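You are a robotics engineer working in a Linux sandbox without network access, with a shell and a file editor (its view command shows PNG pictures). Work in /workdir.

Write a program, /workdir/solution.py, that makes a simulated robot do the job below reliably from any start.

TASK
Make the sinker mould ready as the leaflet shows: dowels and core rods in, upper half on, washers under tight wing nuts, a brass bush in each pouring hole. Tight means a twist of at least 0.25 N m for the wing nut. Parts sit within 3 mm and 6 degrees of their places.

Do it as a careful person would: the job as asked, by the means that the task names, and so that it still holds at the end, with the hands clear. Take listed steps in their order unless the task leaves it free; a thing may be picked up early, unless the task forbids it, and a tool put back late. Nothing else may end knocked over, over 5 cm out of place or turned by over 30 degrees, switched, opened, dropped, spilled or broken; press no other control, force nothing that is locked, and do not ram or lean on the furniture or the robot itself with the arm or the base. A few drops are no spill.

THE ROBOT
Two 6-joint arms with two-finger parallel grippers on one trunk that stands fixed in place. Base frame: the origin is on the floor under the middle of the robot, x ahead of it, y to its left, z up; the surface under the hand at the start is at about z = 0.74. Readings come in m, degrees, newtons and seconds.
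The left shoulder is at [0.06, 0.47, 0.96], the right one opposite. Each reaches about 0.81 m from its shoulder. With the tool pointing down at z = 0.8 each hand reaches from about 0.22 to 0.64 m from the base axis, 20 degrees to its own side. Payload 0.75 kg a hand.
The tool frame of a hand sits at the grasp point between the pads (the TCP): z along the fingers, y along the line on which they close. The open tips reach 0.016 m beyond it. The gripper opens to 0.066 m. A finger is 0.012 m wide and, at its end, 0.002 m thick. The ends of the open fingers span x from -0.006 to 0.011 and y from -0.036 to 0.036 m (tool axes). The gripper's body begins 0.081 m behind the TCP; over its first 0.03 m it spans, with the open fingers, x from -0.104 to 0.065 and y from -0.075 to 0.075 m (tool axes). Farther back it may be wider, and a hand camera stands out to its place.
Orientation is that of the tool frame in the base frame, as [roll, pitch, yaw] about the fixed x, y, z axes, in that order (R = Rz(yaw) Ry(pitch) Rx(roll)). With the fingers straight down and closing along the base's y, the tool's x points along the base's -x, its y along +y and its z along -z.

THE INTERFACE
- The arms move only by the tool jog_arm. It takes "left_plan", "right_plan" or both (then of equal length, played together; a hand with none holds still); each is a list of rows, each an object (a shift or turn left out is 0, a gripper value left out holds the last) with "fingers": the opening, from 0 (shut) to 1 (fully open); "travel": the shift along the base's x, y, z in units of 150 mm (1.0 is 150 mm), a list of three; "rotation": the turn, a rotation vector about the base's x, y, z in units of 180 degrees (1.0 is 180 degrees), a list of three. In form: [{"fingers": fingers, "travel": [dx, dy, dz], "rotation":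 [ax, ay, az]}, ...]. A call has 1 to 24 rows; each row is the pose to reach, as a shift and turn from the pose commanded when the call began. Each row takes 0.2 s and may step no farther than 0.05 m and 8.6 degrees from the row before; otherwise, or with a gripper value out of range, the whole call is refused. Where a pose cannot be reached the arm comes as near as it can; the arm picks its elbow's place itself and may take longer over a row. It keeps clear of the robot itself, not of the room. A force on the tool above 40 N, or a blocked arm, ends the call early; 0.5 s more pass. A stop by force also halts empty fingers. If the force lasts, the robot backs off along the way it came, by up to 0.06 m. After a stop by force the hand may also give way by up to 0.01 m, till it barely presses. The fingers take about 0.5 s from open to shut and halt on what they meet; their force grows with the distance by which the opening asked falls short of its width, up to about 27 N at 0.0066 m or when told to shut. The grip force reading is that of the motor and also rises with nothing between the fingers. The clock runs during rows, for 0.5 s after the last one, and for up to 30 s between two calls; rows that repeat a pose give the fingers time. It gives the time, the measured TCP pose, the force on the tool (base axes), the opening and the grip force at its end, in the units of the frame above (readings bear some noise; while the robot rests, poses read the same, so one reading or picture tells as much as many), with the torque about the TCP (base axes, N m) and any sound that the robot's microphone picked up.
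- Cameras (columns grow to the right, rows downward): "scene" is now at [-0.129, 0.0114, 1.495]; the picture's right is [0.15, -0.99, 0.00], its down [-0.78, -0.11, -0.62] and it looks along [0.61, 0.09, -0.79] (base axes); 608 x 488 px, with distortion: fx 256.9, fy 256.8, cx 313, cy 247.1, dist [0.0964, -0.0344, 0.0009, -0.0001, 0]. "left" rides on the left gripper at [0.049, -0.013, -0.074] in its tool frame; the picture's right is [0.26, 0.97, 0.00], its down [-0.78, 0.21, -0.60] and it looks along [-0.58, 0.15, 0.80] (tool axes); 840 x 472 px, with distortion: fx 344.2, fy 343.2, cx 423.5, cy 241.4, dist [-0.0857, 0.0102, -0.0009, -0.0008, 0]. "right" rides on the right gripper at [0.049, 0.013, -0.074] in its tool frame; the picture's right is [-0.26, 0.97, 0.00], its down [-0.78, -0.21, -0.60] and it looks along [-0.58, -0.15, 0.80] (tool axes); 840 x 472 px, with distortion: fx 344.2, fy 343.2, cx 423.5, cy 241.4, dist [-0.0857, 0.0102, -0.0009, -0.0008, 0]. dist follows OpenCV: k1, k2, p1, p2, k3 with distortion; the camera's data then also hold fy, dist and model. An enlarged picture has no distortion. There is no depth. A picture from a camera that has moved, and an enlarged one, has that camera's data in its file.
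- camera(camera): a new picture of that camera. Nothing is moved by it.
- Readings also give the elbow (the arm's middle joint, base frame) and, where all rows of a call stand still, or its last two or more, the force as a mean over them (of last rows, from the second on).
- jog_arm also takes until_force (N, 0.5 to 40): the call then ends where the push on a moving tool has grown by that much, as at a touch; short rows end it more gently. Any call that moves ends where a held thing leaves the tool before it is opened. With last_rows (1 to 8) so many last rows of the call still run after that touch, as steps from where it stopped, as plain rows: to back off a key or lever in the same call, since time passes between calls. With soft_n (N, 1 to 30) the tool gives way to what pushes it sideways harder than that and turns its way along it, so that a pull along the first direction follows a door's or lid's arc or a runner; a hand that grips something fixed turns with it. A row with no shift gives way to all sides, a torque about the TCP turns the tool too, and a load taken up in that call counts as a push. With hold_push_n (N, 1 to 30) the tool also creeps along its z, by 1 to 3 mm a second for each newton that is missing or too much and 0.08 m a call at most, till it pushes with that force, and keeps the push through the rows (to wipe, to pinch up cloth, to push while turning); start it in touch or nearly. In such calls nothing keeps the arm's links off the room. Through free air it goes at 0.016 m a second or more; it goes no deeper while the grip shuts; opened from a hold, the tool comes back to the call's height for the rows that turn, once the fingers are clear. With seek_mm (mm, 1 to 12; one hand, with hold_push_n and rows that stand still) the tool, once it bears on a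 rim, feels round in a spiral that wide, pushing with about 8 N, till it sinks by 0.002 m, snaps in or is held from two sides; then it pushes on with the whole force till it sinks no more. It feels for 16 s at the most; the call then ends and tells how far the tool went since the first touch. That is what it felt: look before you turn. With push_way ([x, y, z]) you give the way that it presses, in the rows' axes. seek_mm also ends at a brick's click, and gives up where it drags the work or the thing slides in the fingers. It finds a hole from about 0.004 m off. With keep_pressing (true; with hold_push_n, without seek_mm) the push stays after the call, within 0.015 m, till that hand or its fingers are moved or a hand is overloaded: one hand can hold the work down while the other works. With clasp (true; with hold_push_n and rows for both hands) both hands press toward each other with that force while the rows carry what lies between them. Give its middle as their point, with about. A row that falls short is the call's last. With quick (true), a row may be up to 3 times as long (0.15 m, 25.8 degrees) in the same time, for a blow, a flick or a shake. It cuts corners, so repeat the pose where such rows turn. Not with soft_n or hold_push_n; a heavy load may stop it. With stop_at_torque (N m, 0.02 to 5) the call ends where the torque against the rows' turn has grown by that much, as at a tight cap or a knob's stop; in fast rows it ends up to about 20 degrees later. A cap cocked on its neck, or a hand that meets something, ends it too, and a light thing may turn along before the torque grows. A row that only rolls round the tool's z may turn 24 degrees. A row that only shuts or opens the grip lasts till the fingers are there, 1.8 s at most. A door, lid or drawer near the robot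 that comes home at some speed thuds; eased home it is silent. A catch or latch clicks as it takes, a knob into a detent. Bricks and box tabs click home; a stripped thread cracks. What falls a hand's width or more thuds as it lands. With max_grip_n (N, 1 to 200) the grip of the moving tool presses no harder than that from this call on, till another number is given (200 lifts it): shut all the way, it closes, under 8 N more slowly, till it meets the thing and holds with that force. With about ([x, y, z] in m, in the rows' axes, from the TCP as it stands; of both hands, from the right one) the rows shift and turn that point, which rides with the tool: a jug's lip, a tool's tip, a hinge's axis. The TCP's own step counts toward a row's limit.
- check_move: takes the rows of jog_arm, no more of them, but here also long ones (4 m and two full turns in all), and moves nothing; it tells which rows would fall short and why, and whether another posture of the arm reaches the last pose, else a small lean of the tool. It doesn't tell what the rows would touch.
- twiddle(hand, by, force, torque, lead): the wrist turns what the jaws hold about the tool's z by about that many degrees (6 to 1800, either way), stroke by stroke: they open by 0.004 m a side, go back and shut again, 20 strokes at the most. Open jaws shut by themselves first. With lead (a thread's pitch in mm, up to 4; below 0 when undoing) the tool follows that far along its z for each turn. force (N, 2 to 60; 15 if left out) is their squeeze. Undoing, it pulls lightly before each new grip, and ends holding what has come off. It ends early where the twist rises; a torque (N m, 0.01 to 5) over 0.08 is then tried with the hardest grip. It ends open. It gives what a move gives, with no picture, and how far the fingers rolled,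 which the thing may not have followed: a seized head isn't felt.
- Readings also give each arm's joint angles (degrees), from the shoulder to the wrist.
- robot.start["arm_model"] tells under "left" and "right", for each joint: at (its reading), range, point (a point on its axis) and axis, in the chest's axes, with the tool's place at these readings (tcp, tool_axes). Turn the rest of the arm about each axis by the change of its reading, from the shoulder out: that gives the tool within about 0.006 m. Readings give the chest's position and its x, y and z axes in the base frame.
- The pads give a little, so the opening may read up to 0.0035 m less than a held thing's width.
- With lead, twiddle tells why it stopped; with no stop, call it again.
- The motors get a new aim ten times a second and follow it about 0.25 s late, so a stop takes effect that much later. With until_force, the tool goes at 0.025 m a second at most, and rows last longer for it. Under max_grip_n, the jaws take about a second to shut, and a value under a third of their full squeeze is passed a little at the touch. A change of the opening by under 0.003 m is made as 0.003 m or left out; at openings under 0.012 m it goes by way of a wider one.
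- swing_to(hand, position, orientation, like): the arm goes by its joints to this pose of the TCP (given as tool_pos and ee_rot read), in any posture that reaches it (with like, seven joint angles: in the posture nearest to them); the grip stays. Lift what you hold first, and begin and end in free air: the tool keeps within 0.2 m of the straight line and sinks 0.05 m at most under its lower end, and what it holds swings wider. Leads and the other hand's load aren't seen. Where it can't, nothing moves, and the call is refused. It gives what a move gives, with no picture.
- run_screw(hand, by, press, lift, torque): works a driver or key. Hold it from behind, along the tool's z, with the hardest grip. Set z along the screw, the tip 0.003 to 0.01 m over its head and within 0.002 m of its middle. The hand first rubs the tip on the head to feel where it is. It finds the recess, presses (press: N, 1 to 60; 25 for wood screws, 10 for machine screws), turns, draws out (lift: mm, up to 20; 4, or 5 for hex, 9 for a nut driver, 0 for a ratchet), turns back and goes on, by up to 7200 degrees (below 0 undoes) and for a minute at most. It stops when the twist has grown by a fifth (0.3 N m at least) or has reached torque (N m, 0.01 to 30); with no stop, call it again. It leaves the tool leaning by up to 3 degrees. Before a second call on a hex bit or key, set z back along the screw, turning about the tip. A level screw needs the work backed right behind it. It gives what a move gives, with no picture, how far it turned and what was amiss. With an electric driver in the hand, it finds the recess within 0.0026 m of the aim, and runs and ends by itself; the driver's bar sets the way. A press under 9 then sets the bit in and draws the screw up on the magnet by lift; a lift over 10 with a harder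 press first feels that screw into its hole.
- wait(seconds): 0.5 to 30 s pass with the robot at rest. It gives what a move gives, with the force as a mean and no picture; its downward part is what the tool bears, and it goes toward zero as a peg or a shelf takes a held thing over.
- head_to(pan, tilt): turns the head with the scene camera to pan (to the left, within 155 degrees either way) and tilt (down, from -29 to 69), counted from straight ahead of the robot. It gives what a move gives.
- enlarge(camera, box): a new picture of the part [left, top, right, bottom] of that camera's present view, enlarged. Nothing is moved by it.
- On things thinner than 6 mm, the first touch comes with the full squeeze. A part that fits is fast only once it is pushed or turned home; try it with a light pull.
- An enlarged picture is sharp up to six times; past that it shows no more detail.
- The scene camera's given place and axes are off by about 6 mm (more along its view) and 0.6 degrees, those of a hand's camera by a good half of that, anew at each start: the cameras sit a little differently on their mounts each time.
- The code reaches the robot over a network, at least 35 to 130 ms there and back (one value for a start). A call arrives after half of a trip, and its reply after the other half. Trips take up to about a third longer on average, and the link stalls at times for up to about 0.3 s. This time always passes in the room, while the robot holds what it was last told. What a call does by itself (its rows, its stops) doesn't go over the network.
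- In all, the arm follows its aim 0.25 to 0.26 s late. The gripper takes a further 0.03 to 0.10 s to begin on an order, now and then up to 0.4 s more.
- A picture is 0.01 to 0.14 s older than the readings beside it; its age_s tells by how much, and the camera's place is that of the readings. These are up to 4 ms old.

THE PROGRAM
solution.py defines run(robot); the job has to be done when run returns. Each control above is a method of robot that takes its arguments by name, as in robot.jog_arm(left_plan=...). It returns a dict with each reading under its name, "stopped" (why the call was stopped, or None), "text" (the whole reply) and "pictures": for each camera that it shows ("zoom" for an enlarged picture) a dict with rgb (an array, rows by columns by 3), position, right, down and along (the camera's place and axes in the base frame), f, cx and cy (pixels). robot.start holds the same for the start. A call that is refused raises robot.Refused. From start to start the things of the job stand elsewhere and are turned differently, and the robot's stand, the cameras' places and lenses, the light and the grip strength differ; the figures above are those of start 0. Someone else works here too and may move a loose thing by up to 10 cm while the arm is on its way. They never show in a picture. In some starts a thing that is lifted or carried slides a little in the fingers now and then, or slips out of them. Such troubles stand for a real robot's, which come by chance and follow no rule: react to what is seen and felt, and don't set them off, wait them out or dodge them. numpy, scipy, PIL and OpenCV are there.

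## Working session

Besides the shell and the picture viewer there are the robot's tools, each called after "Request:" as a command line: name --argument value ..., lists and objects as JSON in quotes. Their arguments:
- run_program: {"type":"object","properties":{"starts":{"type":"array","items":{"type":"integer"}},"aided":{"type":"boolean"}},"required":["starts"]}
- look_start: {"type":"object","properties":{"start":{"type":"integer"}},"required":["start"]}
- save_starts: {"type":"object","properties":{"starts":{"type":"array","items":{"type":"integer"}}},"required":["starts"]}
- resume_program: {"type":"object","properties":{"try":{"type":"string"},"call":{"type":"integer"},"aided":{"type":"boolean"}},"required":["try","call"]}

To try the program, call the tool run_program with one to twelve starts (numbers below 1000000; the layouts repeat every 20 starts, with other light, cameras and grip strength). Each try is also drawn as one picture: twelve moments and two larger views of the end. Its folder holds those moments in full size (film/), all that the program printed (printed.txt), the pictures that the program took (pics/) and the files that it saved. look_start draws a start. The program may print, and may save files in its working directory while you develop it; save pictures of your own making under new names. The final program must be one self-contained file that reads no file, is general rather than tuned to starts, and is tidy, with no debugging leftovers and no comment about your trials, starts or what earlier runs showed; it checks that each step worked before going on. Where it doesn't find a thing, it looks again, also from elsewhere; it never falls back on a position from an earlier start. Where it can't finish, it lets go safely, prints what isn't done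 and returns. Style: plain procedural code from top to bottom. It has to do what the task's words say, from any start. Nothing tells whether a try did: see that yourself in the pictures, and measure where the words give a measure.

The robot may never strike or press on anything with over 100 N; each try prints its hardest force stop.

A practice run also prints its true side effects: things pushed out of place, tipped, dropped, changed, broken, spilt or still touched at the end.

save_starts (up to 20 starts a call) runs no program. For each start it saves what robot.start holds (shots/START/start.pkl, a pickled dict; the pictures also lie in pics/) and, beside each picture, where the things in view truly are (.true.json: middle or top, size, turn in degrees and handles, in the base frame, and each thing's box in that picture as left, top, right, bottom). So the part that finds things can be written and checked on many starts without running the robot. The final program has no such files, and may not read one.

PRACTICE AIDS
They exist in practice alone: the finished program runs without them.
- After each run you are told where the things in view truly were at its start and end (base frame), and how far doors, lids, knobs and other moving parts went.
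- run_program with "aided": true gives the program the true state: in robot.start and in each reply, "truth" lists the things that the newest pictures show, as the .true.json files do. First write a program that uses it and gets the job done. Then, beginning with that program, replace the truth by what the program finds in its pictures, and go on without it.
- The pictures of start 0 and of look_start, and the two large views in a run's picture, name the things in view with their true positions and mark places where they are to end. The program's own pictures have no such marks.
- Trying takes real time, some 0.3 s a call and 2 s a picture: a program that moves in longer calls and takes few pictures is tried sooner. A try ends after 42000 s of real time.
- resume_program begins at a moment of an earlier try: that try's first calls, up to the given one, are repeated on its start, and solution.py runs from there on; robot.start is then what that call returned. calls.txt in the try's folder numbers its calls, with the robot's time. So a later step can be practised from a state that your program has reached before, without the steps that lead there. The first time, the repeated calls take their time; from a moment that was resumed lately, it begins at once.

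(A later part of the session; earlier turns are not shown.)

```bash
cd /workdir; cat src/p1_geom.py src/p2_forms.py src/p3_arm.py
```

```text
"""Makes the sinker mould ready.

Everything on the bench is a wire model that is laid on the edges in the pictures. One Kalman filter holds
the places of the things together with the errors of the cameras and of the arms' readings. Each part is
taken to its seat by the cheapest chain of grips, and is set down on the way where it has to be turned up
or passed to the other hand.
"""
from itertools import product

import cv2
import numpy as np
from scipy.spatial.transform import Rotation

MM = 0.001
DEG = np.pi / 180
TABLE = 0.74
EX, EY, EZ = np.eye(3)
HANDS = ("left", "right")


class Record:
    """Named values."""

    def __init__(self, **values):
        vars(self).update(values)


class Trouble(Exception):
    """A step did not go as it should."""


# ---------------------------------------------------------------- poses

def unit(v):
    return v / np.maximum(np.linalg.norm(v, axis=-1, keepdims=True), 1e-12)


def turn(vector):
    return cv2.Rodrigues(np.asarray(vector, float))[0]


def turn_of(R):
    return Rotation.from_matrix(R).as_rotvec()


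def pose(p=(0, 0, 0), R=np.eye(3)):
    T = np.eye(4)
    T[:3, :3], T[:3, 3] = R, p
    return T


def spin(axis, angle):
    """Poses turned by one angle or many about the x (0), y (1) or z (2) axis."""
    T = np.zeros(np.shape(angle) + (4, 4))
    i, j = (axis + 1) % 3, (axis + 2) % 3
    T[..., i, i] = T[..., j, j] = np.cos(angle)
    T[..., j, i], T[..., i, j] = np.sin(angle), -np.sin(angle)
    T[..., axis, axis] = T[..., 3, 3] = 1
    return T


def inverse(T):
    return pose(-T[:3, :3].T @ T[:3, 3], T[:3, :3].T)


def apply(T, points):
    return np.asarray(points) @ T[:3, :3].T + T[:3, 3]


def nudge(T, d):
    """T shifted by d[:3] and turned about its own origin by d[3:], both in the outer axes."""
    return pose(T[:3, 3] + d[:3], turn(d[3:]) @ T[:3, :3])


def gap(A, B):
    """The nudge that takes B to A."""
    return np.r_[A[:3, 3] - B[:3, 3], turn_of(A[:3, :3] @ B[:3, :3].T)]


def lever(start, end):
    """Restates a nudge about the point start as one about the point end."""
    M = np.eye(6)
    M[:3, 3:] = np.cross(np.eye(3), end - start).T
    return M


def both(R):
    """Restates a nudge given in the axes R in the outer axes."""
    return np.kron(np.eye(2), R)


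def raised(T, height):
    return pose(EZ * height) @ T


def yaw_of(T):
    return np.arctan2(T[1, 0], T[0, 0])


def angle_between(a, b):
    return np.arccos(np.clip(a @ b, -1, 1))


def doubt(shift, angle):
    """The covariance of a nudge from its deviations in millimetres and degrees, one for all axes or one each."""
    return np.diag(np.r_[np.ones(3) * shift * MM, np.ones(3) * angle * DEG] ** 2)


# ---------------------------------------------------------------- wire models (millimetres)

def loft(lo, hi, smooth=False, trust=(1, 1, 1), colour=None):
    """A convex solid between two polygons; trust weighs its lower, side and upper edges."""
    lo, hi = np.array(lo, float) * MM, np.array(hi, float) * MM
    middle = (lo + hi).mean(0) / 2
    lo2, hi2 = np.roll(lo, -1, 0), np.roll(hi, -1, 0)
    normals = np.vstack([np.cross(hi2 - lo, hi - lo2), np.cross(lo, lo2).sum(0), np.cross(hi, hi2).sum(0)])
    anchors = np.vstack([(lo + lo2 + hi + hi2) / 4, lo.mean(0), hi.mean(0)])
    normals = unit(normals) * np.sign((normals * (anchors - middle)).sum(1, keepdims=True))
    edges = []
    for i in range(len(lo)):
        edges += [(lo[i], lo2[i], normals[i], normals[-2], True, trust[0]),
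                  (lo[i], hi[i], normals[i], normals[(i - 1) % len(lo)], not smooth, trust[1]),
                  (hi[i], hi2[i], normals[i], normals[-1], True, trust[2])]
    corners = np.vstack([lo, hi])
    return dict(edges=edges, corners=corners, normals=normals, offsets=(normals * anchors).sum(1), colour=colour,
                middle=middle, radius=np.linalg.norm(corners - middle, axis=1).max())


def box(x0, x1, y0, y1, z0, z1, trust=(1, 1, 1), colour=None):
    plan = [(x0, y0), (x1, y0), (x1, y1), (x0, y1)]
    return loft([(x, y, z0) for x, y in plan], [(x, y, z1) for x, y in plan], False, trust, colour)


def oval(x, y, z, rx, ry=None, count=24):
    a = np.arange(count) * 2 * np.pi / count
    grow = 2 / (1 + np.cos(np.pi / count))
    return np.c_[x + grow * rx * np.cos(a), y + grow * (ry or rx) * np.sin(a), np.full(count, z)]


def round_bar(x, y, z0, z1, r0, r1=None, trust=(1, 1, 1), colour=None):
    return loft(oval(x, y, z0, r0), oval(x, y, z1, r1 or r0), True, trust, colour)


def mark(points, normal=EZ, trust=1, closed=True):
    """A line drawn on a face, such as the rim of a hole."""
    points = np.array(points, float) * MM
    ends = zip(points, np.roll(points, -1, 0) if closed else points[1:])
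    return dict(edges=[(a, b, normal, normal, True, trust) for a, b in ends])


def shape(step, *pieces):
    """The pieces' solids, and their edges as points about step millimetres apart."""
    rows = []
    for piece in pieces:
        for a, b, n1, n2, sharp, trust in piece["edges"]:
            length = np.linalg.norm(b - a)
            count = int(length / (step * MM) + 0.63) or 1
            rows += [(a + (b - a) * (i + 0.5) / count, (b - a) / length, n1, n2, sharp,
                      trust * min(1, length / count / (step * MM)) ** 0.5) for i in range(count) if trust]
    names = ("point", "tangent", "n1", "n2", "sharp", "trust")
    form = Record(**{name: np.array(column) for name, column in zip(names, zip(*rows))})
    form.solids = [piece for piece in pieces if "corners" in piece]
    form.corners = np.vstack([solid["corners"] for solid in form.solids])
    form.middle = (form.corners.min(0) + form.corners.max(0)) / 2
    form.radius = np.linalg.norm(form.corners - form.middle, axis=1).max()
    return form


# The mould base has its origin under the middle of its plate, x along the row of cavities and the ledge at -y.
BLOCK_Y, PLATE_TOP, BLOCK_TOP, UPPER_TOP, STUD_TOP = 18, 9.7, 32, 48, 60
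STUD_X, DOWEL_X, DOWEL_Y = (-106, 106), (-89, 89), 15
CAVITY_X = (-68, -34, 0, 34, 68)
BOARD_TOP = 12


def base_pieces():
    y, z = BLOCK_Y, BLOCK_TOP
    pieces = [box(-130, 130, -55, 55, 0, PLATE_TOP, (0.05, 0.3, 0.5), "dark"),
              box(-84, 84, -45, y - 26, PLATE_TOP, 25, (0.1, 0.3, 0.3), "dark"),
              box(-120, 120, y - 26, y + 26, PLATE_TOP, z, (0.3, 1, 1), "grey"),
              box(-84, 84, -45, -41.5, 25, 28, (0, 0.3, 0.3))]
    for i, x in enumerate(CAVITY_X):
        pieces.append(mark(oval(x, y, z, 6.5 + 0.74 * i, 9.7 + 1.1 * i), trust=0.7))
        pieces += [mark([(x + s, y + t * 16, z), (x + s, y + t * 25, z)], trust=0.5, closed=False)
                   for s in (-2.15, 2.15) for t in (-1, 1)]
    pieces += [round_bar(x, y, z, STUD_TOP - 0.5, 3.9, trust=(0.3, 0.7, 0.3)) for x in STUD_X]
    pieces += [mark(oval(x, y + DOWEL_Y, z, 5.1)) for x in DOWEL_X]
    pieces += [mark([(x, y - 26, 11), (x, y - 26, z - 1)], -EY, closed=False) for x in (-112, -100)]
    return pieces


def upper_pieces(y, z):
    """The upper half with its middle at y and z."""
    holes = [(x, y, 5.2) for x in CAVITY_X] + [(x, y, 4.7) for x in STUD_X] + [(x, y + DOWEL_Y, 5.3) for x in DOWEL_X]
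    return [box(-120, 120, y - 26, y + 26, z - 8, z + 8, (0.3, 1, 1)),
            box(-120, 120, y - 26, y + 26, z + 7, z + 8, (0, 0, 0), "grey"),
            box(-112, -100, y - 25.9, y - 17, z + 7, z + 8.05, (0, 0, 1), "red"),
            *[mark(oval(*middle, z + 8, r)) for *middle, r in holes]]


def nut_board_form():
    return shape(6, box(-130, 130, -110, 110, 0, BOARD_TOP, (0, 0.3, 1), "wood"),
                 box(-45, 45, -25, 1, BOARD_TOP, 22, (0.2, 0.5, 0.7)),
                 *[mark(oval(x, -12, 22, 5.6), trust=1.5) for x in (-25, 25)],
                 *[round_bar(x, -65, BOARD_TOP, 16.6, 2.6, trust=(0, 0.3, 0.3)) for x in (30, 90)],
                 *[round_bar(x, -65, BOARD_TOP, top, r, trust=(0, 0, 0)) for x in (-30, -90) for top, r in ((19, 7), (23, 2.6))])


def rod_board_form():
    return shape(6, box(-130, 130, -110, 110, 0, BOARD_TOP, (0, 0.3, 1), "wood"),
                 box(-115, 115, 52, 78, BOARD_TOP, 22, (0.2, 0.5, 0.7)),
                 box(-115, 115, -15, -9, BOARD_TOP, 16.5, (0.1, 0.3, 0.3)),
                 *[mark(oval(46 * i, 65, 22, 5.6), trust=1.5) for i in range(-2, 3)])


def nut_form():
    wing = np.array([(7.5, 0, -8.5), (18.2, 0, -0.4), (19.1, 0, 5.3), (17.3, 0, 9.2), (11.7, 0, 9.5), (6.7, 0, 0.6)])
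    return shape(1.3, round_bar(0, 0, -10, -0.6, 7.8, colour="grey"),
                 *[loft(wing * [s, 1, 1] - 1.8 * EY, wing * [s, 1, 1] + 1.8 * EY, colour="grey") for s in (-1, 1)],
                 mark(oval(0, 0, -10, 4.55), -EZ, 0.7), mark(oval(0, 0, -0.6, 4.55), EZ, 0.7))


def finger_form(side):
    """One finger in the tool's axes with the jaws shut; only its tip is true enough to be fitted."""
    mirror = np.array([1, side, 1])
    tip = np.array([(-1.75, 0, 16.7), (8.1, 0, 16.7), (8.1, 1.7, 16.7), (-1.75, 1.7, 16.7)]) * mirror
    waist = np.array([(-9.75, 2.2, -6.3), (12.85, 2.4, -6.3), (12.7, 11.7, -6.3), (-9.75, 11.7, -6.3)]) * mirror
    root = 2 * waist - tip
    heel = np.array([(-27, 7, -60), (21, 7, -60), (21, 38, -60), (-27, 38, -60)]) * mirror
    knuckle = [oval(8, -48, y, 18, count=12)[:, [0, 2, 1]] * mirror for y in (6, 28)]
    return shape(0.9, loft(waist, tip, True, (0, 1, 1)),
                 *[loft(*ends, trust=(0, 0, 0)) for ends in ((root, waist), (heel, root), knuckle)])


# A small part has its origin in its middle and z along its axis: up when it is seated, for a rod toward its tip.
FORMS = {
    "base": shape(4, *base_pieces()), "upper": shape(4, *upper_pieces(0, 0)),
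    "mould": shape(4, *base_pieces(), *upper_pieces(BLOCK_Y, UPPER_TOP - 8)),
    "nut board": nut_board_form(), "rod board": rod_board_form(), "nut": nut_form(),
    "dowel": shape(1.5, round_bar(0, 0, -13, 13, 4.9, trust=(0.3, 1, 0.3), colour="dark"),
                   *[round_bar(0, 0, 13 * end, 15 * end, 4.9, 3.5, (0, 1, 0.8), "dark") for end in (-1, 1)]),
    "washer": shape(1.5, round_bar(0, 0, -2, 2, 10.9, colour="dark"),
                    mark(oval(0, 0, 2, 4.5), EZ, 0.5), mark(oval(0, 0, -2, 4.5), -EZ, 0.5)),
    "rod": shape(2.5, box(-6.1, 6.1, -6.1, 6.1, -44, -14.5, colour="orange"),
                 round_bar(0, 0, -14.5, 43.5, 1.8, trust=(0.3, 1, 0.7), colour="dark")),
    "bush": shape(2, round_bar(0, 0, -3.4, 11.2, 10.8, colour="brass"),
                  round_bar(0, 0, -11, -3.4, 4.5, trust=(1, 1, 0.3), colour="brass"),
                  mark(oval(0, 0, 11.2, 9.35), EZ), mark(oval(0, 0, -11, 2.5), -EZ)),
    "finger -": finger_form(-1), "finger +": finger_form(1),
    "gripper": shape(50, box(-115, 66, -22, 22, -130, -72), box(-25, 30, -80, 80, -130, -70),
                     box(-45, 45, -45, 45, -260, -100)),
}
# The base is called the mould once the upper half is on it.
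BOARDS = ("nut board", "rod board")
FITTINGS = ("base", *BOARDS, "mould")
LARGE = FITTINGS + ("upper",)
ROUND = ("bush", "dowel", "washer")
PARTS = dict(dowel=2, rod=5, upper=1, washer=2, nut=2, bush=5)

# Where the parts belong, in the axes of the base.
SEATS = {"dowel": [pose(MM * np.array([x, BLOCK_Y + DOWEL_Y, BLOCK_TOP])) for x in DOWEL_X],
         "rod": [pose(MM * np.array([x, 4.5, BLOCK_TOP])) @ spin(0, -np.pi / 2) for x in CAVITY_X],
         "upper": [pose(MM * np.array([0, BLOCK_Y, UPPER_TOP - 8]))],
         "washer": [pose(MM * np.array([x, BLOCK_Y, UPPER_TOP + 2])) for x in STUD_X],
         "nut": [pose(MM * np.array([x, BLOCK_Y, UPPER_TOP + 14])) for x in STUD_X],
         "bush": [pose(MM * np.array([x, BLOCK_Y, UPPER_TOP + 3.4])) for x in CAVITY_X]}

# ---------------------------------------------------------------- the arms

SHOULDER = {"left": np.array([0.06, 0.47, 0.96]), "right": np.array([0.06, -0.47, 0.96])}
UPPER_ARM, FOREARM, WRIST_TO_TCP = np.array([0.06, 0, 0.3]), 0.3, 0.2
JOINT_AXES = (2, 1, 1, 0, 1, 0)
JOINT_LOW, JOINT_HIGH = np.array([[-100, -70, 20, -130, 10, -174], [100, 70, 165, 130, 124, 174]]) * DEG
LONGEST_REACH, LADEN_REACH = 0.599, 0.57
STIFFNESS = np.array([43, 265, 227, 10, 37, 10.4])
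FRICTION_LAG = np.array([0.11, 1.1, 0.45, 0.1, 0.25, 0.15]) * DEG
DOWN = spin(1, np.pi)


def chain(hand, q):
    """The tool's pose, and a point on the axis and the axis of each joint, at the joint angles q."""
    links = (SHOULDER[hand], 0 * EX, UPPER_ARM, FOREARM * EX, 0 * EX, 0 * EX)
    T, points, axes = np.eye(4), [], []
    for link, axis, angle in zip(links, JOINT_AXES, q - [0, 0, np.pi / 2, 0, 0, 0]):
        T = T @ pose(link) @ spin(axis, angle)
        points.append(T[:3, 3])
        axes.append(T[:3, axis])
    return T @ pose(WRIST_TO_TCP * EX) @ spin(1, np.pi / 2), np.array(points), np.array(axes)


def joints_for(hand, T):
    """The joint angles for one tool pose or many, and how far the wrist then is from the shoulder."""
    wrist = T[..., :3, 3] - WRIST_TO_TCP * T[..., :3, 2] - SHOULDER[hand]
    reach = np.linalg.norm(wrist, axis=-1)
    upper, crook = np.linalg.norm(UPPER_ARM), np.arctan2(UPPER_ARM[0], UPPER_ARM[2])
    waist = np.arctan2(wrist[..., 1], wrist[..., 0])
    shoulder = (np.arctan2(np.hypot(wrist[..., 0], wrist[..., 1]), wrist[..., 2]) - crook
                - np.arccos(np.clip((upper ** 2 + reach ** 2 - FOREARM ** 2) / (2 * upper * reach), -1, 1)))
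    elbow = np.pi + crook - np.arccos(np.clip((upper ** 2 + FOREARM ** 2 - reach ** 2) / (2 * upper * FOREARM), -1, 1))
    M = spin(1, np.pi / 2 - shoulder - elbow) @ spin(2, -waist) @ T @ spin(1, -np.pi / 2)
    return np.stack([waist, shoulder, elbow, np.arctan2(M[..., 1, 0], -M[..., 2, 0]),
                     np.arccos(np.clip(M[..., 0, 0], -1, 1)), np.arctan2(M[..., 0, 1], M[..., 0, 2])], -1), reach


def yielding(hand, q, load, pull=(0, 0, 0)):
    """How far the joints give way under the arm's weight, a load (kg) and a pull (N) that the tool exerts."""
    T, points, axes = chain(hand, q)
    torque = np.zeros(6)
    for place, count, force in ((points[2], 2, 16.6 * EZ), (points[3], 3, 4.9 * EZ),
                                (T[:3, 3], 6, (0.7 + 9.8 * load) * EZ + pull)):
        torque[:count] += (axes[:count] * np.cross(place - points[:count], force)).sum(1)
    return torque / STIFFNESS


# The filter's state: the scene camera's error, then for each arm the errors of its joints' zeros, of its stand,
# what is left over near its present posture and the error of its camera's mount, then a nudge for each thing.
SCENE = slice(0, 6)
ZEROS, STAND, LOCAL, MOUNT = ({hand: slice(6 + 24 * i + 6 * k, 12 + 24 * i + 6 * k) for i, hand in enumerate(HANDS)}
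                              for k in range(4))
FIRST_THING = 54
LOCAL_DOUBT = doubt(0.45, 0.13)


def stand_of(job, hand):
    return nudge(pose(SHOULDER[hand]), job.error[STAND[hand]]) @ pose(-SHOULDER[hand])


def tool_of(job, hand, q=None):
    """Where the tool truly is when the joints read q, or now."""
    q = job.arms[hand].q if q is None else q
    return nudge(stand_of(job, hand) @ chain(hand, q + job.error[ZEROS[hand]])[0], job.error[LOCAL[hand]])


def readings_for(job, hand, T):
    """What the joints read with the tool truly at one pose or many, and the wrist's reach."""
    local = job.error[LOCAL[hand]]
    T = np.array(T)
    T[..., :3, :3] = turn(-local[3:]) @ T[..., :3, :3]
    T[..., :3, 3] -= local[:3]
    q, reach = joints_for(hand, inverse(stand_of(job, hand)) @ T)
    return q - job.error[ZEROS[hand]], reach


def solve(job, hand, T):
    q, reach = readings_for(job, hand, T)
    if np.any(reach > LONGEST_REACH) or np.any(q < JOINT_LOW) or np.any(q > JOINT_HIGH):
        raise Trouble(f"out of the {hand} hand's reach")
    return q


def tool_sway(job, hand, point):
    """How errors of the state nudge the tool, about point."""
    T, points, axes = chain(hand, job.arms[hand].q + job.error[ZEROS[hand]])
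    M = np.zeros((6, len(job.P)))
    M[:, ZEROS[hand]] = np.vstack([np.cross(axes, point - points).T, axes.T])
    M[:, STAND[hand]] = lever(SHOULDER[hand], point)
    M[:, LOCAL[hand]] = lever(T[:3, 3], point)
    return M


def loosen(job, hand, keep):
    """Forgets all but the share keep of what is known about the arm's error near its last posture."""
    part = LOCAL[hand]
    job.error[part] *= keep
    job.P[part] *= keep
    job.P[:, part] *= keep
    job.P[part, part] += (1 - keep ** 2) * LOCAL_DOUBT


def note_posture(job, hand, T):
    arm = job.arms[hand]
    moved = gap(T, arm.read)
    loosen(job, hand, np.exp(-np.linalg.norm(moved[:3]) / 0.25 - np.linalg.norm(moved[3:]) / 1.5))
    arm.read, arm.q = T, joints_for(hand, T)[0]


def read_pose(reply, hand):
    return pose(reply[hand + "_tool_pos"], Rotation.from_euler("xyz", reply[hand + "_ee_rot"], degrees=True).as_matrix())


def note_readings(job, reply):
    for hand, arm in job.arms.items():
        note_posture(job, hand, read_pose(reply, hand))
        arm.opening, arm.force = reply[hand + "_opening"], np.array(reply[hand + "_wrist_force"])
        arm.torque = -arm.read[:3, 2] @ reply[hand + "_moment"]
```

```bash
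cd /workdir; cat src/p4_see.py
```

```text
# ---------------------------------------------------------------- edges in pictures

def camera_pose(picture):
    axes = Rotation.from_matrix(np.c_[picture["right"], picture["down"], picture["along"]]).as_matrix()
    return pose(picture["position"], axes)


def contrast(slope, level):
    """How strong a change of colour is; a change of brightness alone, as at a shadow, counts less."""
    change = slope / (level + 20)
    bright = change.mean(-1, keepdims=True)
    return np.sqrt(bright[..., 0] ** 2 + 4 * ((change - bright) ** 2).sum(-1))


def make_view(picture, camera):
    """An enlarged picture, which has no distortion, made ready for fitting."""
    image = picture["rgb"].astype(np.float32)
    view = Record(camera=camera, read=camera_pose(picture), f=picture["f"], edges=None, colours=None, screens=[],
                  centre=np.array([picture["cx"], picture["cy"]]), size=np.array(image.shape[1::-1]),
                  smooth=cv2.GaussianBlur(image, (0, 0), 0.9), level=cv2.GaussianBlur(image, (0, 0), 5))
    few = view.smooth[::4]
    view.grain = 2 * np.median(contrast((few[:, 2:] - few[:, :-2]) / 2, view.level[::4, 1:-1]))
    return view


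def project(view, points):
    """The pixels and depths of points."""
    local = apply(inverse(view.T), points)
    depth = local[..., 2:]
    return local[..., :2] / np.maximum(depth, 0.005) * view.f + view.centre, depth[..., 0]


def within(view, pixels, border):
    return (pixels > border).all(-1) & (pixels < view.size - 1 - border).all(-1)


def pixel_slopes(view, points, origin):
    """How the pixels of points change with a nudge of their body about origin."""
    x, y, z = apply(inverse(view.T), points).T
    shift = np.stack([np.c_[1 / z, 0 * z, -x / z ** 2], np.c_[0 * z, 1 / z, -y / z ** 2]], 1) * view.f @ view.T[:3, :3].T
    return np.concatenate([shift, np.cross((points - origin)[:, None], shift)], 2)


def hidden_by(form, T, points, eye, margin):
    """Which points a form at T, grown by margin, hides from the eye."""
    back = inverse(T)
    points, eye = apply(back, points), apply(back, eye)
    rays = eye - points
    ways = unit(rays)

    def passing(middle, radius):
        to = middle - eye
        return np.flatnonzero(to @ to - (ways @ to) ** 2 < (radius + 2 * abs(margin)) ** 2)

    hidden = np.zeros(len(points), bool)
    for solid in form.solids if len(passing(form.middle, form.radius)) else ():
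        near = passing(solid["middle"], solid["radius"])
        room = solid["offsets"] + margin - points[near] @ solid["normals"].T
        speed = rays[near] @ solid["normals"].T
        t = room / np.where(np.abs(speed) < 1e-9, 1e-9, speed)
        hidden[near] |= np.where(speed <= -1e-9, t, 0).max(1, initial=0) < np.where(speed > -1e-9, t, 1).min(1, initial=1)
    return hidden


def in_sight(view, points, blockers):
    pixels, depth = project(view, points)
    keep = (depth > 0.015) & within(view, pixels, 4)
    for form, T, margin in blockers:
        if keep.any():
            keep[keep] = ~hidden_by(form, T, points[keep], view.T[:3, 3], margin)
    return keep


def outline(view, form, T, blockers):
    """The edge points of a form that a view shows: their trust, places, pixels and normals in the picture."""
    way = unit(apply(inverse(T), view.T[:3, 3]) - form.point)
    a, b = (form.n1 * way).sum(1), (form.n2 * way).sum(1)
    index = np.flatnonzero((a * b < 0) | (form.sharp & (np.maximum(a, b) > 0.12)))
    index = index[in_sight(view, apply(T, form.point[index]), [(form, T, -0.2 * MM)] + blockers)]
    points = apply(T, form.point[index])
    pixels = project(view, points)[0]
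    along = project(view, points + 0.1 * MM * form.tangent[index] @ T[:3, :3].T)[0] - pixels
    return form.trust[index], points, pixels, unit(along[:, ::-1] * [1, -1])


def sample(image, pixels):
    pixels = pixels.astype(np.float32)
    return cv2.remap(image, pixels[..., 0], pixels[..., 1], cv2.INTER_LINEAR, borderMode=cv2.BORDER_REPLICATE)


def nearest_edges(view, pixels, normals, blur):
    """For each pixel, how far along its normal the picture has an edge within about blur, and how surely (0 to 1)."""
    reach = int(3 * blur + 1)
    line = pixels[:, None] + np.arange(-reach - 2, reach + 3)[None, :, None] * normals[:, None]
    side = 1.5 * normals[:, None, ::-1] * [1, -1]
    colour = sum(sample(view.smooth, line + k * side) for k in (-1, 0, 1)) / 3
    strength = contrast((colour[:, 2:] - colour[:, :-2]) / 2, sample(view.level, pixels[:, None]))
    left, here, right = strength[:, :-2], strength[:, 1:-1], strength[:, 2:]
    peak = (here > left) & (here >= right)
    offset = np.arange(-reach, reach + 1) + 0.5 * (left - right) / np.minimum(left - 2 * here + right, -1e-9) * peak
    above = np.maximum(here - view.grain, 0)
    weight = peak * above / (above + 0.03) * np.exp(-offset ** 2 / (2 * blur ** 2))
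    total = weight.sum(1)
    return (weight * offset).sum(1) / (total + 1e-9), total / (total + 0.15)


def edge_maps(view, blur):
    """For eight directions of the normal, how near each pixel of the halved picture is to such an edge."""
    if view.edges is None:
        small, level = cv2.pyrDown(view.smooth), cv2.pyrDown(view.level)
        du, dv = cv2.Sobel(small, -1, 1, 0) / 8, cv2.Sobel(small, -1, 0, 1) / 8
        s = np.stack([contrast(np.cos(a) * du + np.sin(a) * dv, level) for a in np.arange(8) * np.pi / 8], -1)
        above = np.maximum(s - s.mean(-1, keepdims=True) - 0.5 * view.grain, 0)
        view.edges = {0: (above / (above + 0.015)).astype(np.float32)}
    level = max(1, int(round(2 * np.log2(blur))))
    if level not in view.edges:
        view.edges[level] = np.dstack([cv2.GaussianBlur(view.edges[0][..., k:k + 4], (0, 0), 2 ** (level / 2 - 1))
                                       for k in (0, 4)])
    return view.edges[level]


def edge_score(maps, pixels, normals, trust):
    way = np.round(np.arctan2(normals[..., 1], normals[..., 0]) / (np.pi / 8)).astype(int) % 8
    at = np.clip(np.round(pixels / 2).astype(int), 0, np.array(maps.shape[1::-1]) - 1)
    return maps[at[..., 1], at[..., 0], way] @ trust / trust.sum()


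def search(view, trust, pixels, normals, slopes, spread):
    """The nudge, drawn from the covariance spread, that lays an outline best on the picture's edges."""
    dice = np.random.default_rng(0)
    pick = dice.permutation(len(pixels))[:300]
    trust, pixels, normals = trust[pick], pixels[pick].astype(np.float32), normals[pick]
    root = np.linalg.cholesky(spread + 1e-14 * np.eye(6))
    moves = (slopes[pick] @ root).astype(np.float32)
    scale = np.sqrt((moves ** 2).sum((1, 2)).mean())
    count = int(np.clip(80 * scale, 500, 3000))
    tries, width = dice.normal(size=(count, 6)) * dice.uniform(0.2, 1.3, (count, 1)), 1.0
    while True:
        moved = pixels + np.tensordot(tries.astype(np.float32), moves, (1, 2))
        score = edge_score(edge_maps(view, max(1.5, 0.25 * width * scale)), moved, normals, trust)
        best = tries[np.argsort(-score * (1 - 0.004 * (tries ** 2).sum(1)))[:count // 100 + 10]]
        if width * scale < 2.5:
            return root @ best[0]
        width *= 0.6
        tries = np.vstack([best, np.repeat(best, 30, 0) + 0.5 * width * dice.normal(size=(30 * len(best), 6))])


def fit(view, form, T, spread, blockers, d=None):
    """Lays a form, believed at T with the covariance spread, on a view, beginning at the nudge d if one is given.

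    Gives the nudge, what the edges tell of it as an information matrix and vector, the share of the outline
    that lies on edges and the outline's weight; or None where too little of the form is in sight.
    """
    trust, points, pixels, normals = outline(view, form, T if d is None else nudge(T, d), blockers)
    if trust.sum() < 10:
        return None
    if d is None:
        slopes = pixel_slopes(view, points, T[:3, 3])
        across = np.einsum("ni,nij->nj", normals, slopes)
        vague = np.sqrt(((across @ spread) * across).sum(1).mean()) > 1.8
        d = search(view, trust, pixels, normals, slopes, spread) if vague else np.zeros(6)
    for blur in (2.6, 2, 1.5, 1.2, 1.2):
        placed = nudge(T, d)
        trust, points, pixels, normals = outline(view, form, placed, blockers)
        if trust.sum() < 8:
            return None
        offset, sure = nearest_edges(view, pixels, normals, blur)
        across = np.einsum("ni,nij->nj", normals, pixel_slopes(view, points, placed[:3, 3]))
        weighed = across.T * trust * sure / (2 * blur ** 2)
        H = weighed @ across
        g = weighed @ offset + H @ d
        d = spread @ np.linalg.solve(np.eye(6) + H @ spread, g)
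    return Record(d=d, H=H, g=g, support=trust @ sure / trust.sum(), weight=trust.sum(), T=nudge(T, d))


# ---------------------------------------------------------------- the filter

def place_of(job, thing):
    """A thing's pose on the bench; one that is held is kept in the axes of its tool."""
    return tool_of(job, thing.hand) @ thing.T if thing.hand else thing.T


def believe(job, thing, T, spread, hand=None, sway=None):
    """Enters a thing at T, in doubt by spread and by the errors sway @ state of what it was placed by."""
    thing.T, thing.hand, thing.seat = T, hand, None
    job.P[thing.slot] = job.P[:, thing.slot] = 0
    job.P[thing.slot, thing.slot] = spread
    if sway is not None:
        job.P[thing.slot] += sway @ job.P
        job.P[:, thing.slot] += job.P @ sway.T


def believe_on_base(job, thing, local, spread):
    """Enters a part at a pose and with a doubt that are given in the axes of the base."""
    T, axes, sway = job.base.T @ local, both(job.base.T[:3, :3]), np.zeros((6, len(job.P)))
    sway[:, job.base.slot] = lever(job.base.T[:3, 3], T[:3, 3])
    believe(job, thing, T, axes @ spread @ axes.T, sway=sway)


def lose(job, thing):
    """Counts a thing as missing, with a hint where to look for it first."""
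    job.hints.append((thing.kind, place_of(job, thing)))
    thing.T, thing.hand, thing.sure, thing.surveyed = None, None, False, False
    carry_along(job)


def carry_along(job):
    """Keeps what is seated or on a stud with the base; a seated upper half is a piece of the mould's own model."""
    for thing in job.things:
        if thing.seat is not None:
            thing.T = None if job.base.T is None or thing.kind == "upper" else job.base.T @ thing.seat
        elif thing.stud is not None and (thing.T is None or job.base.T is None):
            thing.T = None if job.base.T is None else raised(job.base.T @ thing.stud, 4 * MM)


def shake(job, thing, shift, angle):
    """Allows for a thing having moved by some millimetres and degrees; what is heavy stays flat on the bench."""
    flat = np.array([1, 1, 0, 0, 0, 1]) if thing.kind in FITTINGS else 1
    job.P[thing.slot, thing.slot] += doubt(shift, angle) * flat


def known(job, *kinds):
    return [thing for thing in job.things if thing.T is not None and (not kinds or thing.kind in kinds)]


def loose(job, *kinds):
    """The parts that lie somewhere but in a seat or in a hand."""
    return [thing for thing in known(job, *kinds or PARTS) if thing.seat is None and not thing.hand]


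def missing(job, *kinds):
    return [thing for thing in job.things if thing.T is None and thing.seat is None and (not kinds or thing.kind in kinds)]


def fingers_of(job, hand):
    half = job.arms[hand].opening / 2
    return [Record(kind=kind, T=pose(side * half * EY), hand=hand, slot=None)
            for kind, side in (("finger -", -1), ("finger +", 1))]


def aim_view(job, view):
    """Sets a view's pose to where its camera truly is."""
    if view.camera == "scene":
        view.T = nudge(view.read, job.error[SCENE])
    else:
        view.T = tool_of(job, view.camera) @ nudge(job.arms[view.camera].mount, job.error[MOUNT[view.camera]])


def relative_sway(job, view, thing):
    """How errors of the state nudge a thing against the camera of a view."""
    point = place_of(job, thing)[:3, 3]
    M = tool_sway(job, thing.hand, point) if thing.hand else np.zeros((6, len(job.P)))
    if thing.slot:
        M[:, thing.slot] = both(tool_of(job, thing.hand)[:3, :3]) if thing.hand else np.eye(6)
    if view.camera == "scene":
        M[:, SCENE] = -lever(view.T[:3, 3], point)
    else:
        M -= tool_sway(job, view.camera, point)
        M[:, MOUNT[view.camera]] = -lever(view.T[:3, 3], point) @ both(tool_of(job, view.camera)[:3, :3])
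    if thing.kind in ROUND:
        axis = place_of(job, thing)[:3, 2]
        M[3:] -= np.outer(axis, axis @ M[3:])
    return M


def learn(job, M, spread, H, g):
    """Takes in information (H, g) about the nudge M @ state, whose covariance before it was spread."""
    gain = job.P @ M.T @ np.linalg.inv(np.eye(6) + H @ spread)
    change = gain @ g
    job.P -= gain @ H @ M @ job.P
    job.P = (job.P + job.P.T) / 2
    job.error += change[:FIRST_THING]
    for thing in known(job):
        thing.T = nudge(thing.T, change[thing.slot])
    carry_along(job)


def blockers_for(job, view, thing):
    fingers = fingers_of(job, view.camera) if view.camera in HANDS else []
    others = [other for other in known(job) + fingers if other is not thing and (other.slot or other.kind != thing.kind)]
    return view.screens + [(FORMS[other.kind], place_of(job, other), (-0.2 if other.kind in LARGE else 0.7) * MM)
                           for other in others]


def model_doubt(view, thing, T):
    """What a wire model's own faults and a blurred outline leave open, however many edges agree."""
    radius = FORMS[thing.kind].radius
    ray = T[:3, 3] - view.T[:3, 3]
    spread = doubt(0.12, 0.15 / (radius / MM) / DEG)
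    spread[:3, :3] += np.outer(ray, ray) * ((1.5 if thing.kind == "nut" else 0.22) * MM / radius) ** 2
    return spread


def sight(job, view, thing, d=None, least=None):
    """Fits a thing in a view, and learns from it if the fit has the least support asked or else is borne out."""
    aim_view(job, view)
    T, M = place_of(job, thing), relative_sway(job, view, thing)
    spread = M @ job.P @ M.T + model_doubt(view, thing, T)
    blockers = blockers_for(job, view, thing)
    found = fit(view, FORMS[thing.kind], T, spread, blockers, d)
    if found:
        found.good = found.support > least if least else borne_out(job, view, thing, found, blockers)
        found.good &= not wrong_way_up(view, thing, found.T)
        if found.good:
            learn(job, M, spread, found.H, found.g)
    return found


def rough_shift(job, view, anchor):
    """The nudge of the anchor by which all that is well known falls on the edges of a badly aimed view."""
    aim_view(job, view)
    sure = [thing for thing in known(job) if not thing.hand]
    lines = [outline(view, FORMS[thing.kind], thing.T, blockers_for(job, view, thing)) for thing in sure]
    trust, points, pixels, normals = (np.concatenate(column) for column in zip(*lines))
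    M = relative_sway(job, view, anchor)
    return search(view, trust, pixels, normals, pixel_slopes(view, points, anchor.T[:3, 3]), M @ job.P @ M.T)


def hand_view(job, hand):
    return make_view(job.robot.enlarge(camera=hand, box=[120, 0, 720, 337])["pictures"]["zoom"], hand)


def large_in(job, view, besides=None):
    """The large things in a hand's view with the weights of their outlines, the weightiest first."""
    note_posture(job, view.camera, view.read @ inverse(job.arms[view.camera].mount))
    aim_view(job, view)
    things = [thing for thing in known(job, *LARGE) if not thing.hand and thing is not besides]
    weights = [outline(view, FORMS[thing.kind], thing.T, [])[0].sum() for thing in things]
    return [(things[i], weights[i]) for i in np.argsort(weights)[::-1] if weights[i] > 30]


def study(job, view, besides=None, rough=False):
    """Learns from the fingers and the large things in a hand's view, and gives the fits of the latter."""
    things = large_in(job, view, besides)
    if job.arms[view.camera].held is None:
        for finger in fingers_of(job, view.camera):
            sight(job, view, finger)
    fits = [sight(job, view, thing, rough_shift(job, view, thing) if rough and not rank else None)
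            for rank, (thing, _) in enumerate(things)]
    return [found for found in fits if found]


def look(job, hand, besides=None):
    view = hand_view(job, hand)
    study(job, view, besides)
    return view


def follow_up(job, view, thing, slight, great):
    """Finds a thing again that may have moved slightly or, if that fits poorly, more (millimetres and degrees)."""
    for moved, least in ((slight, 0.7), (great, None)):
        shake(job, thing, *moved)
        found = sight(job, view, thing, least=least)
        if found and found.good:
            return found
    return None
```

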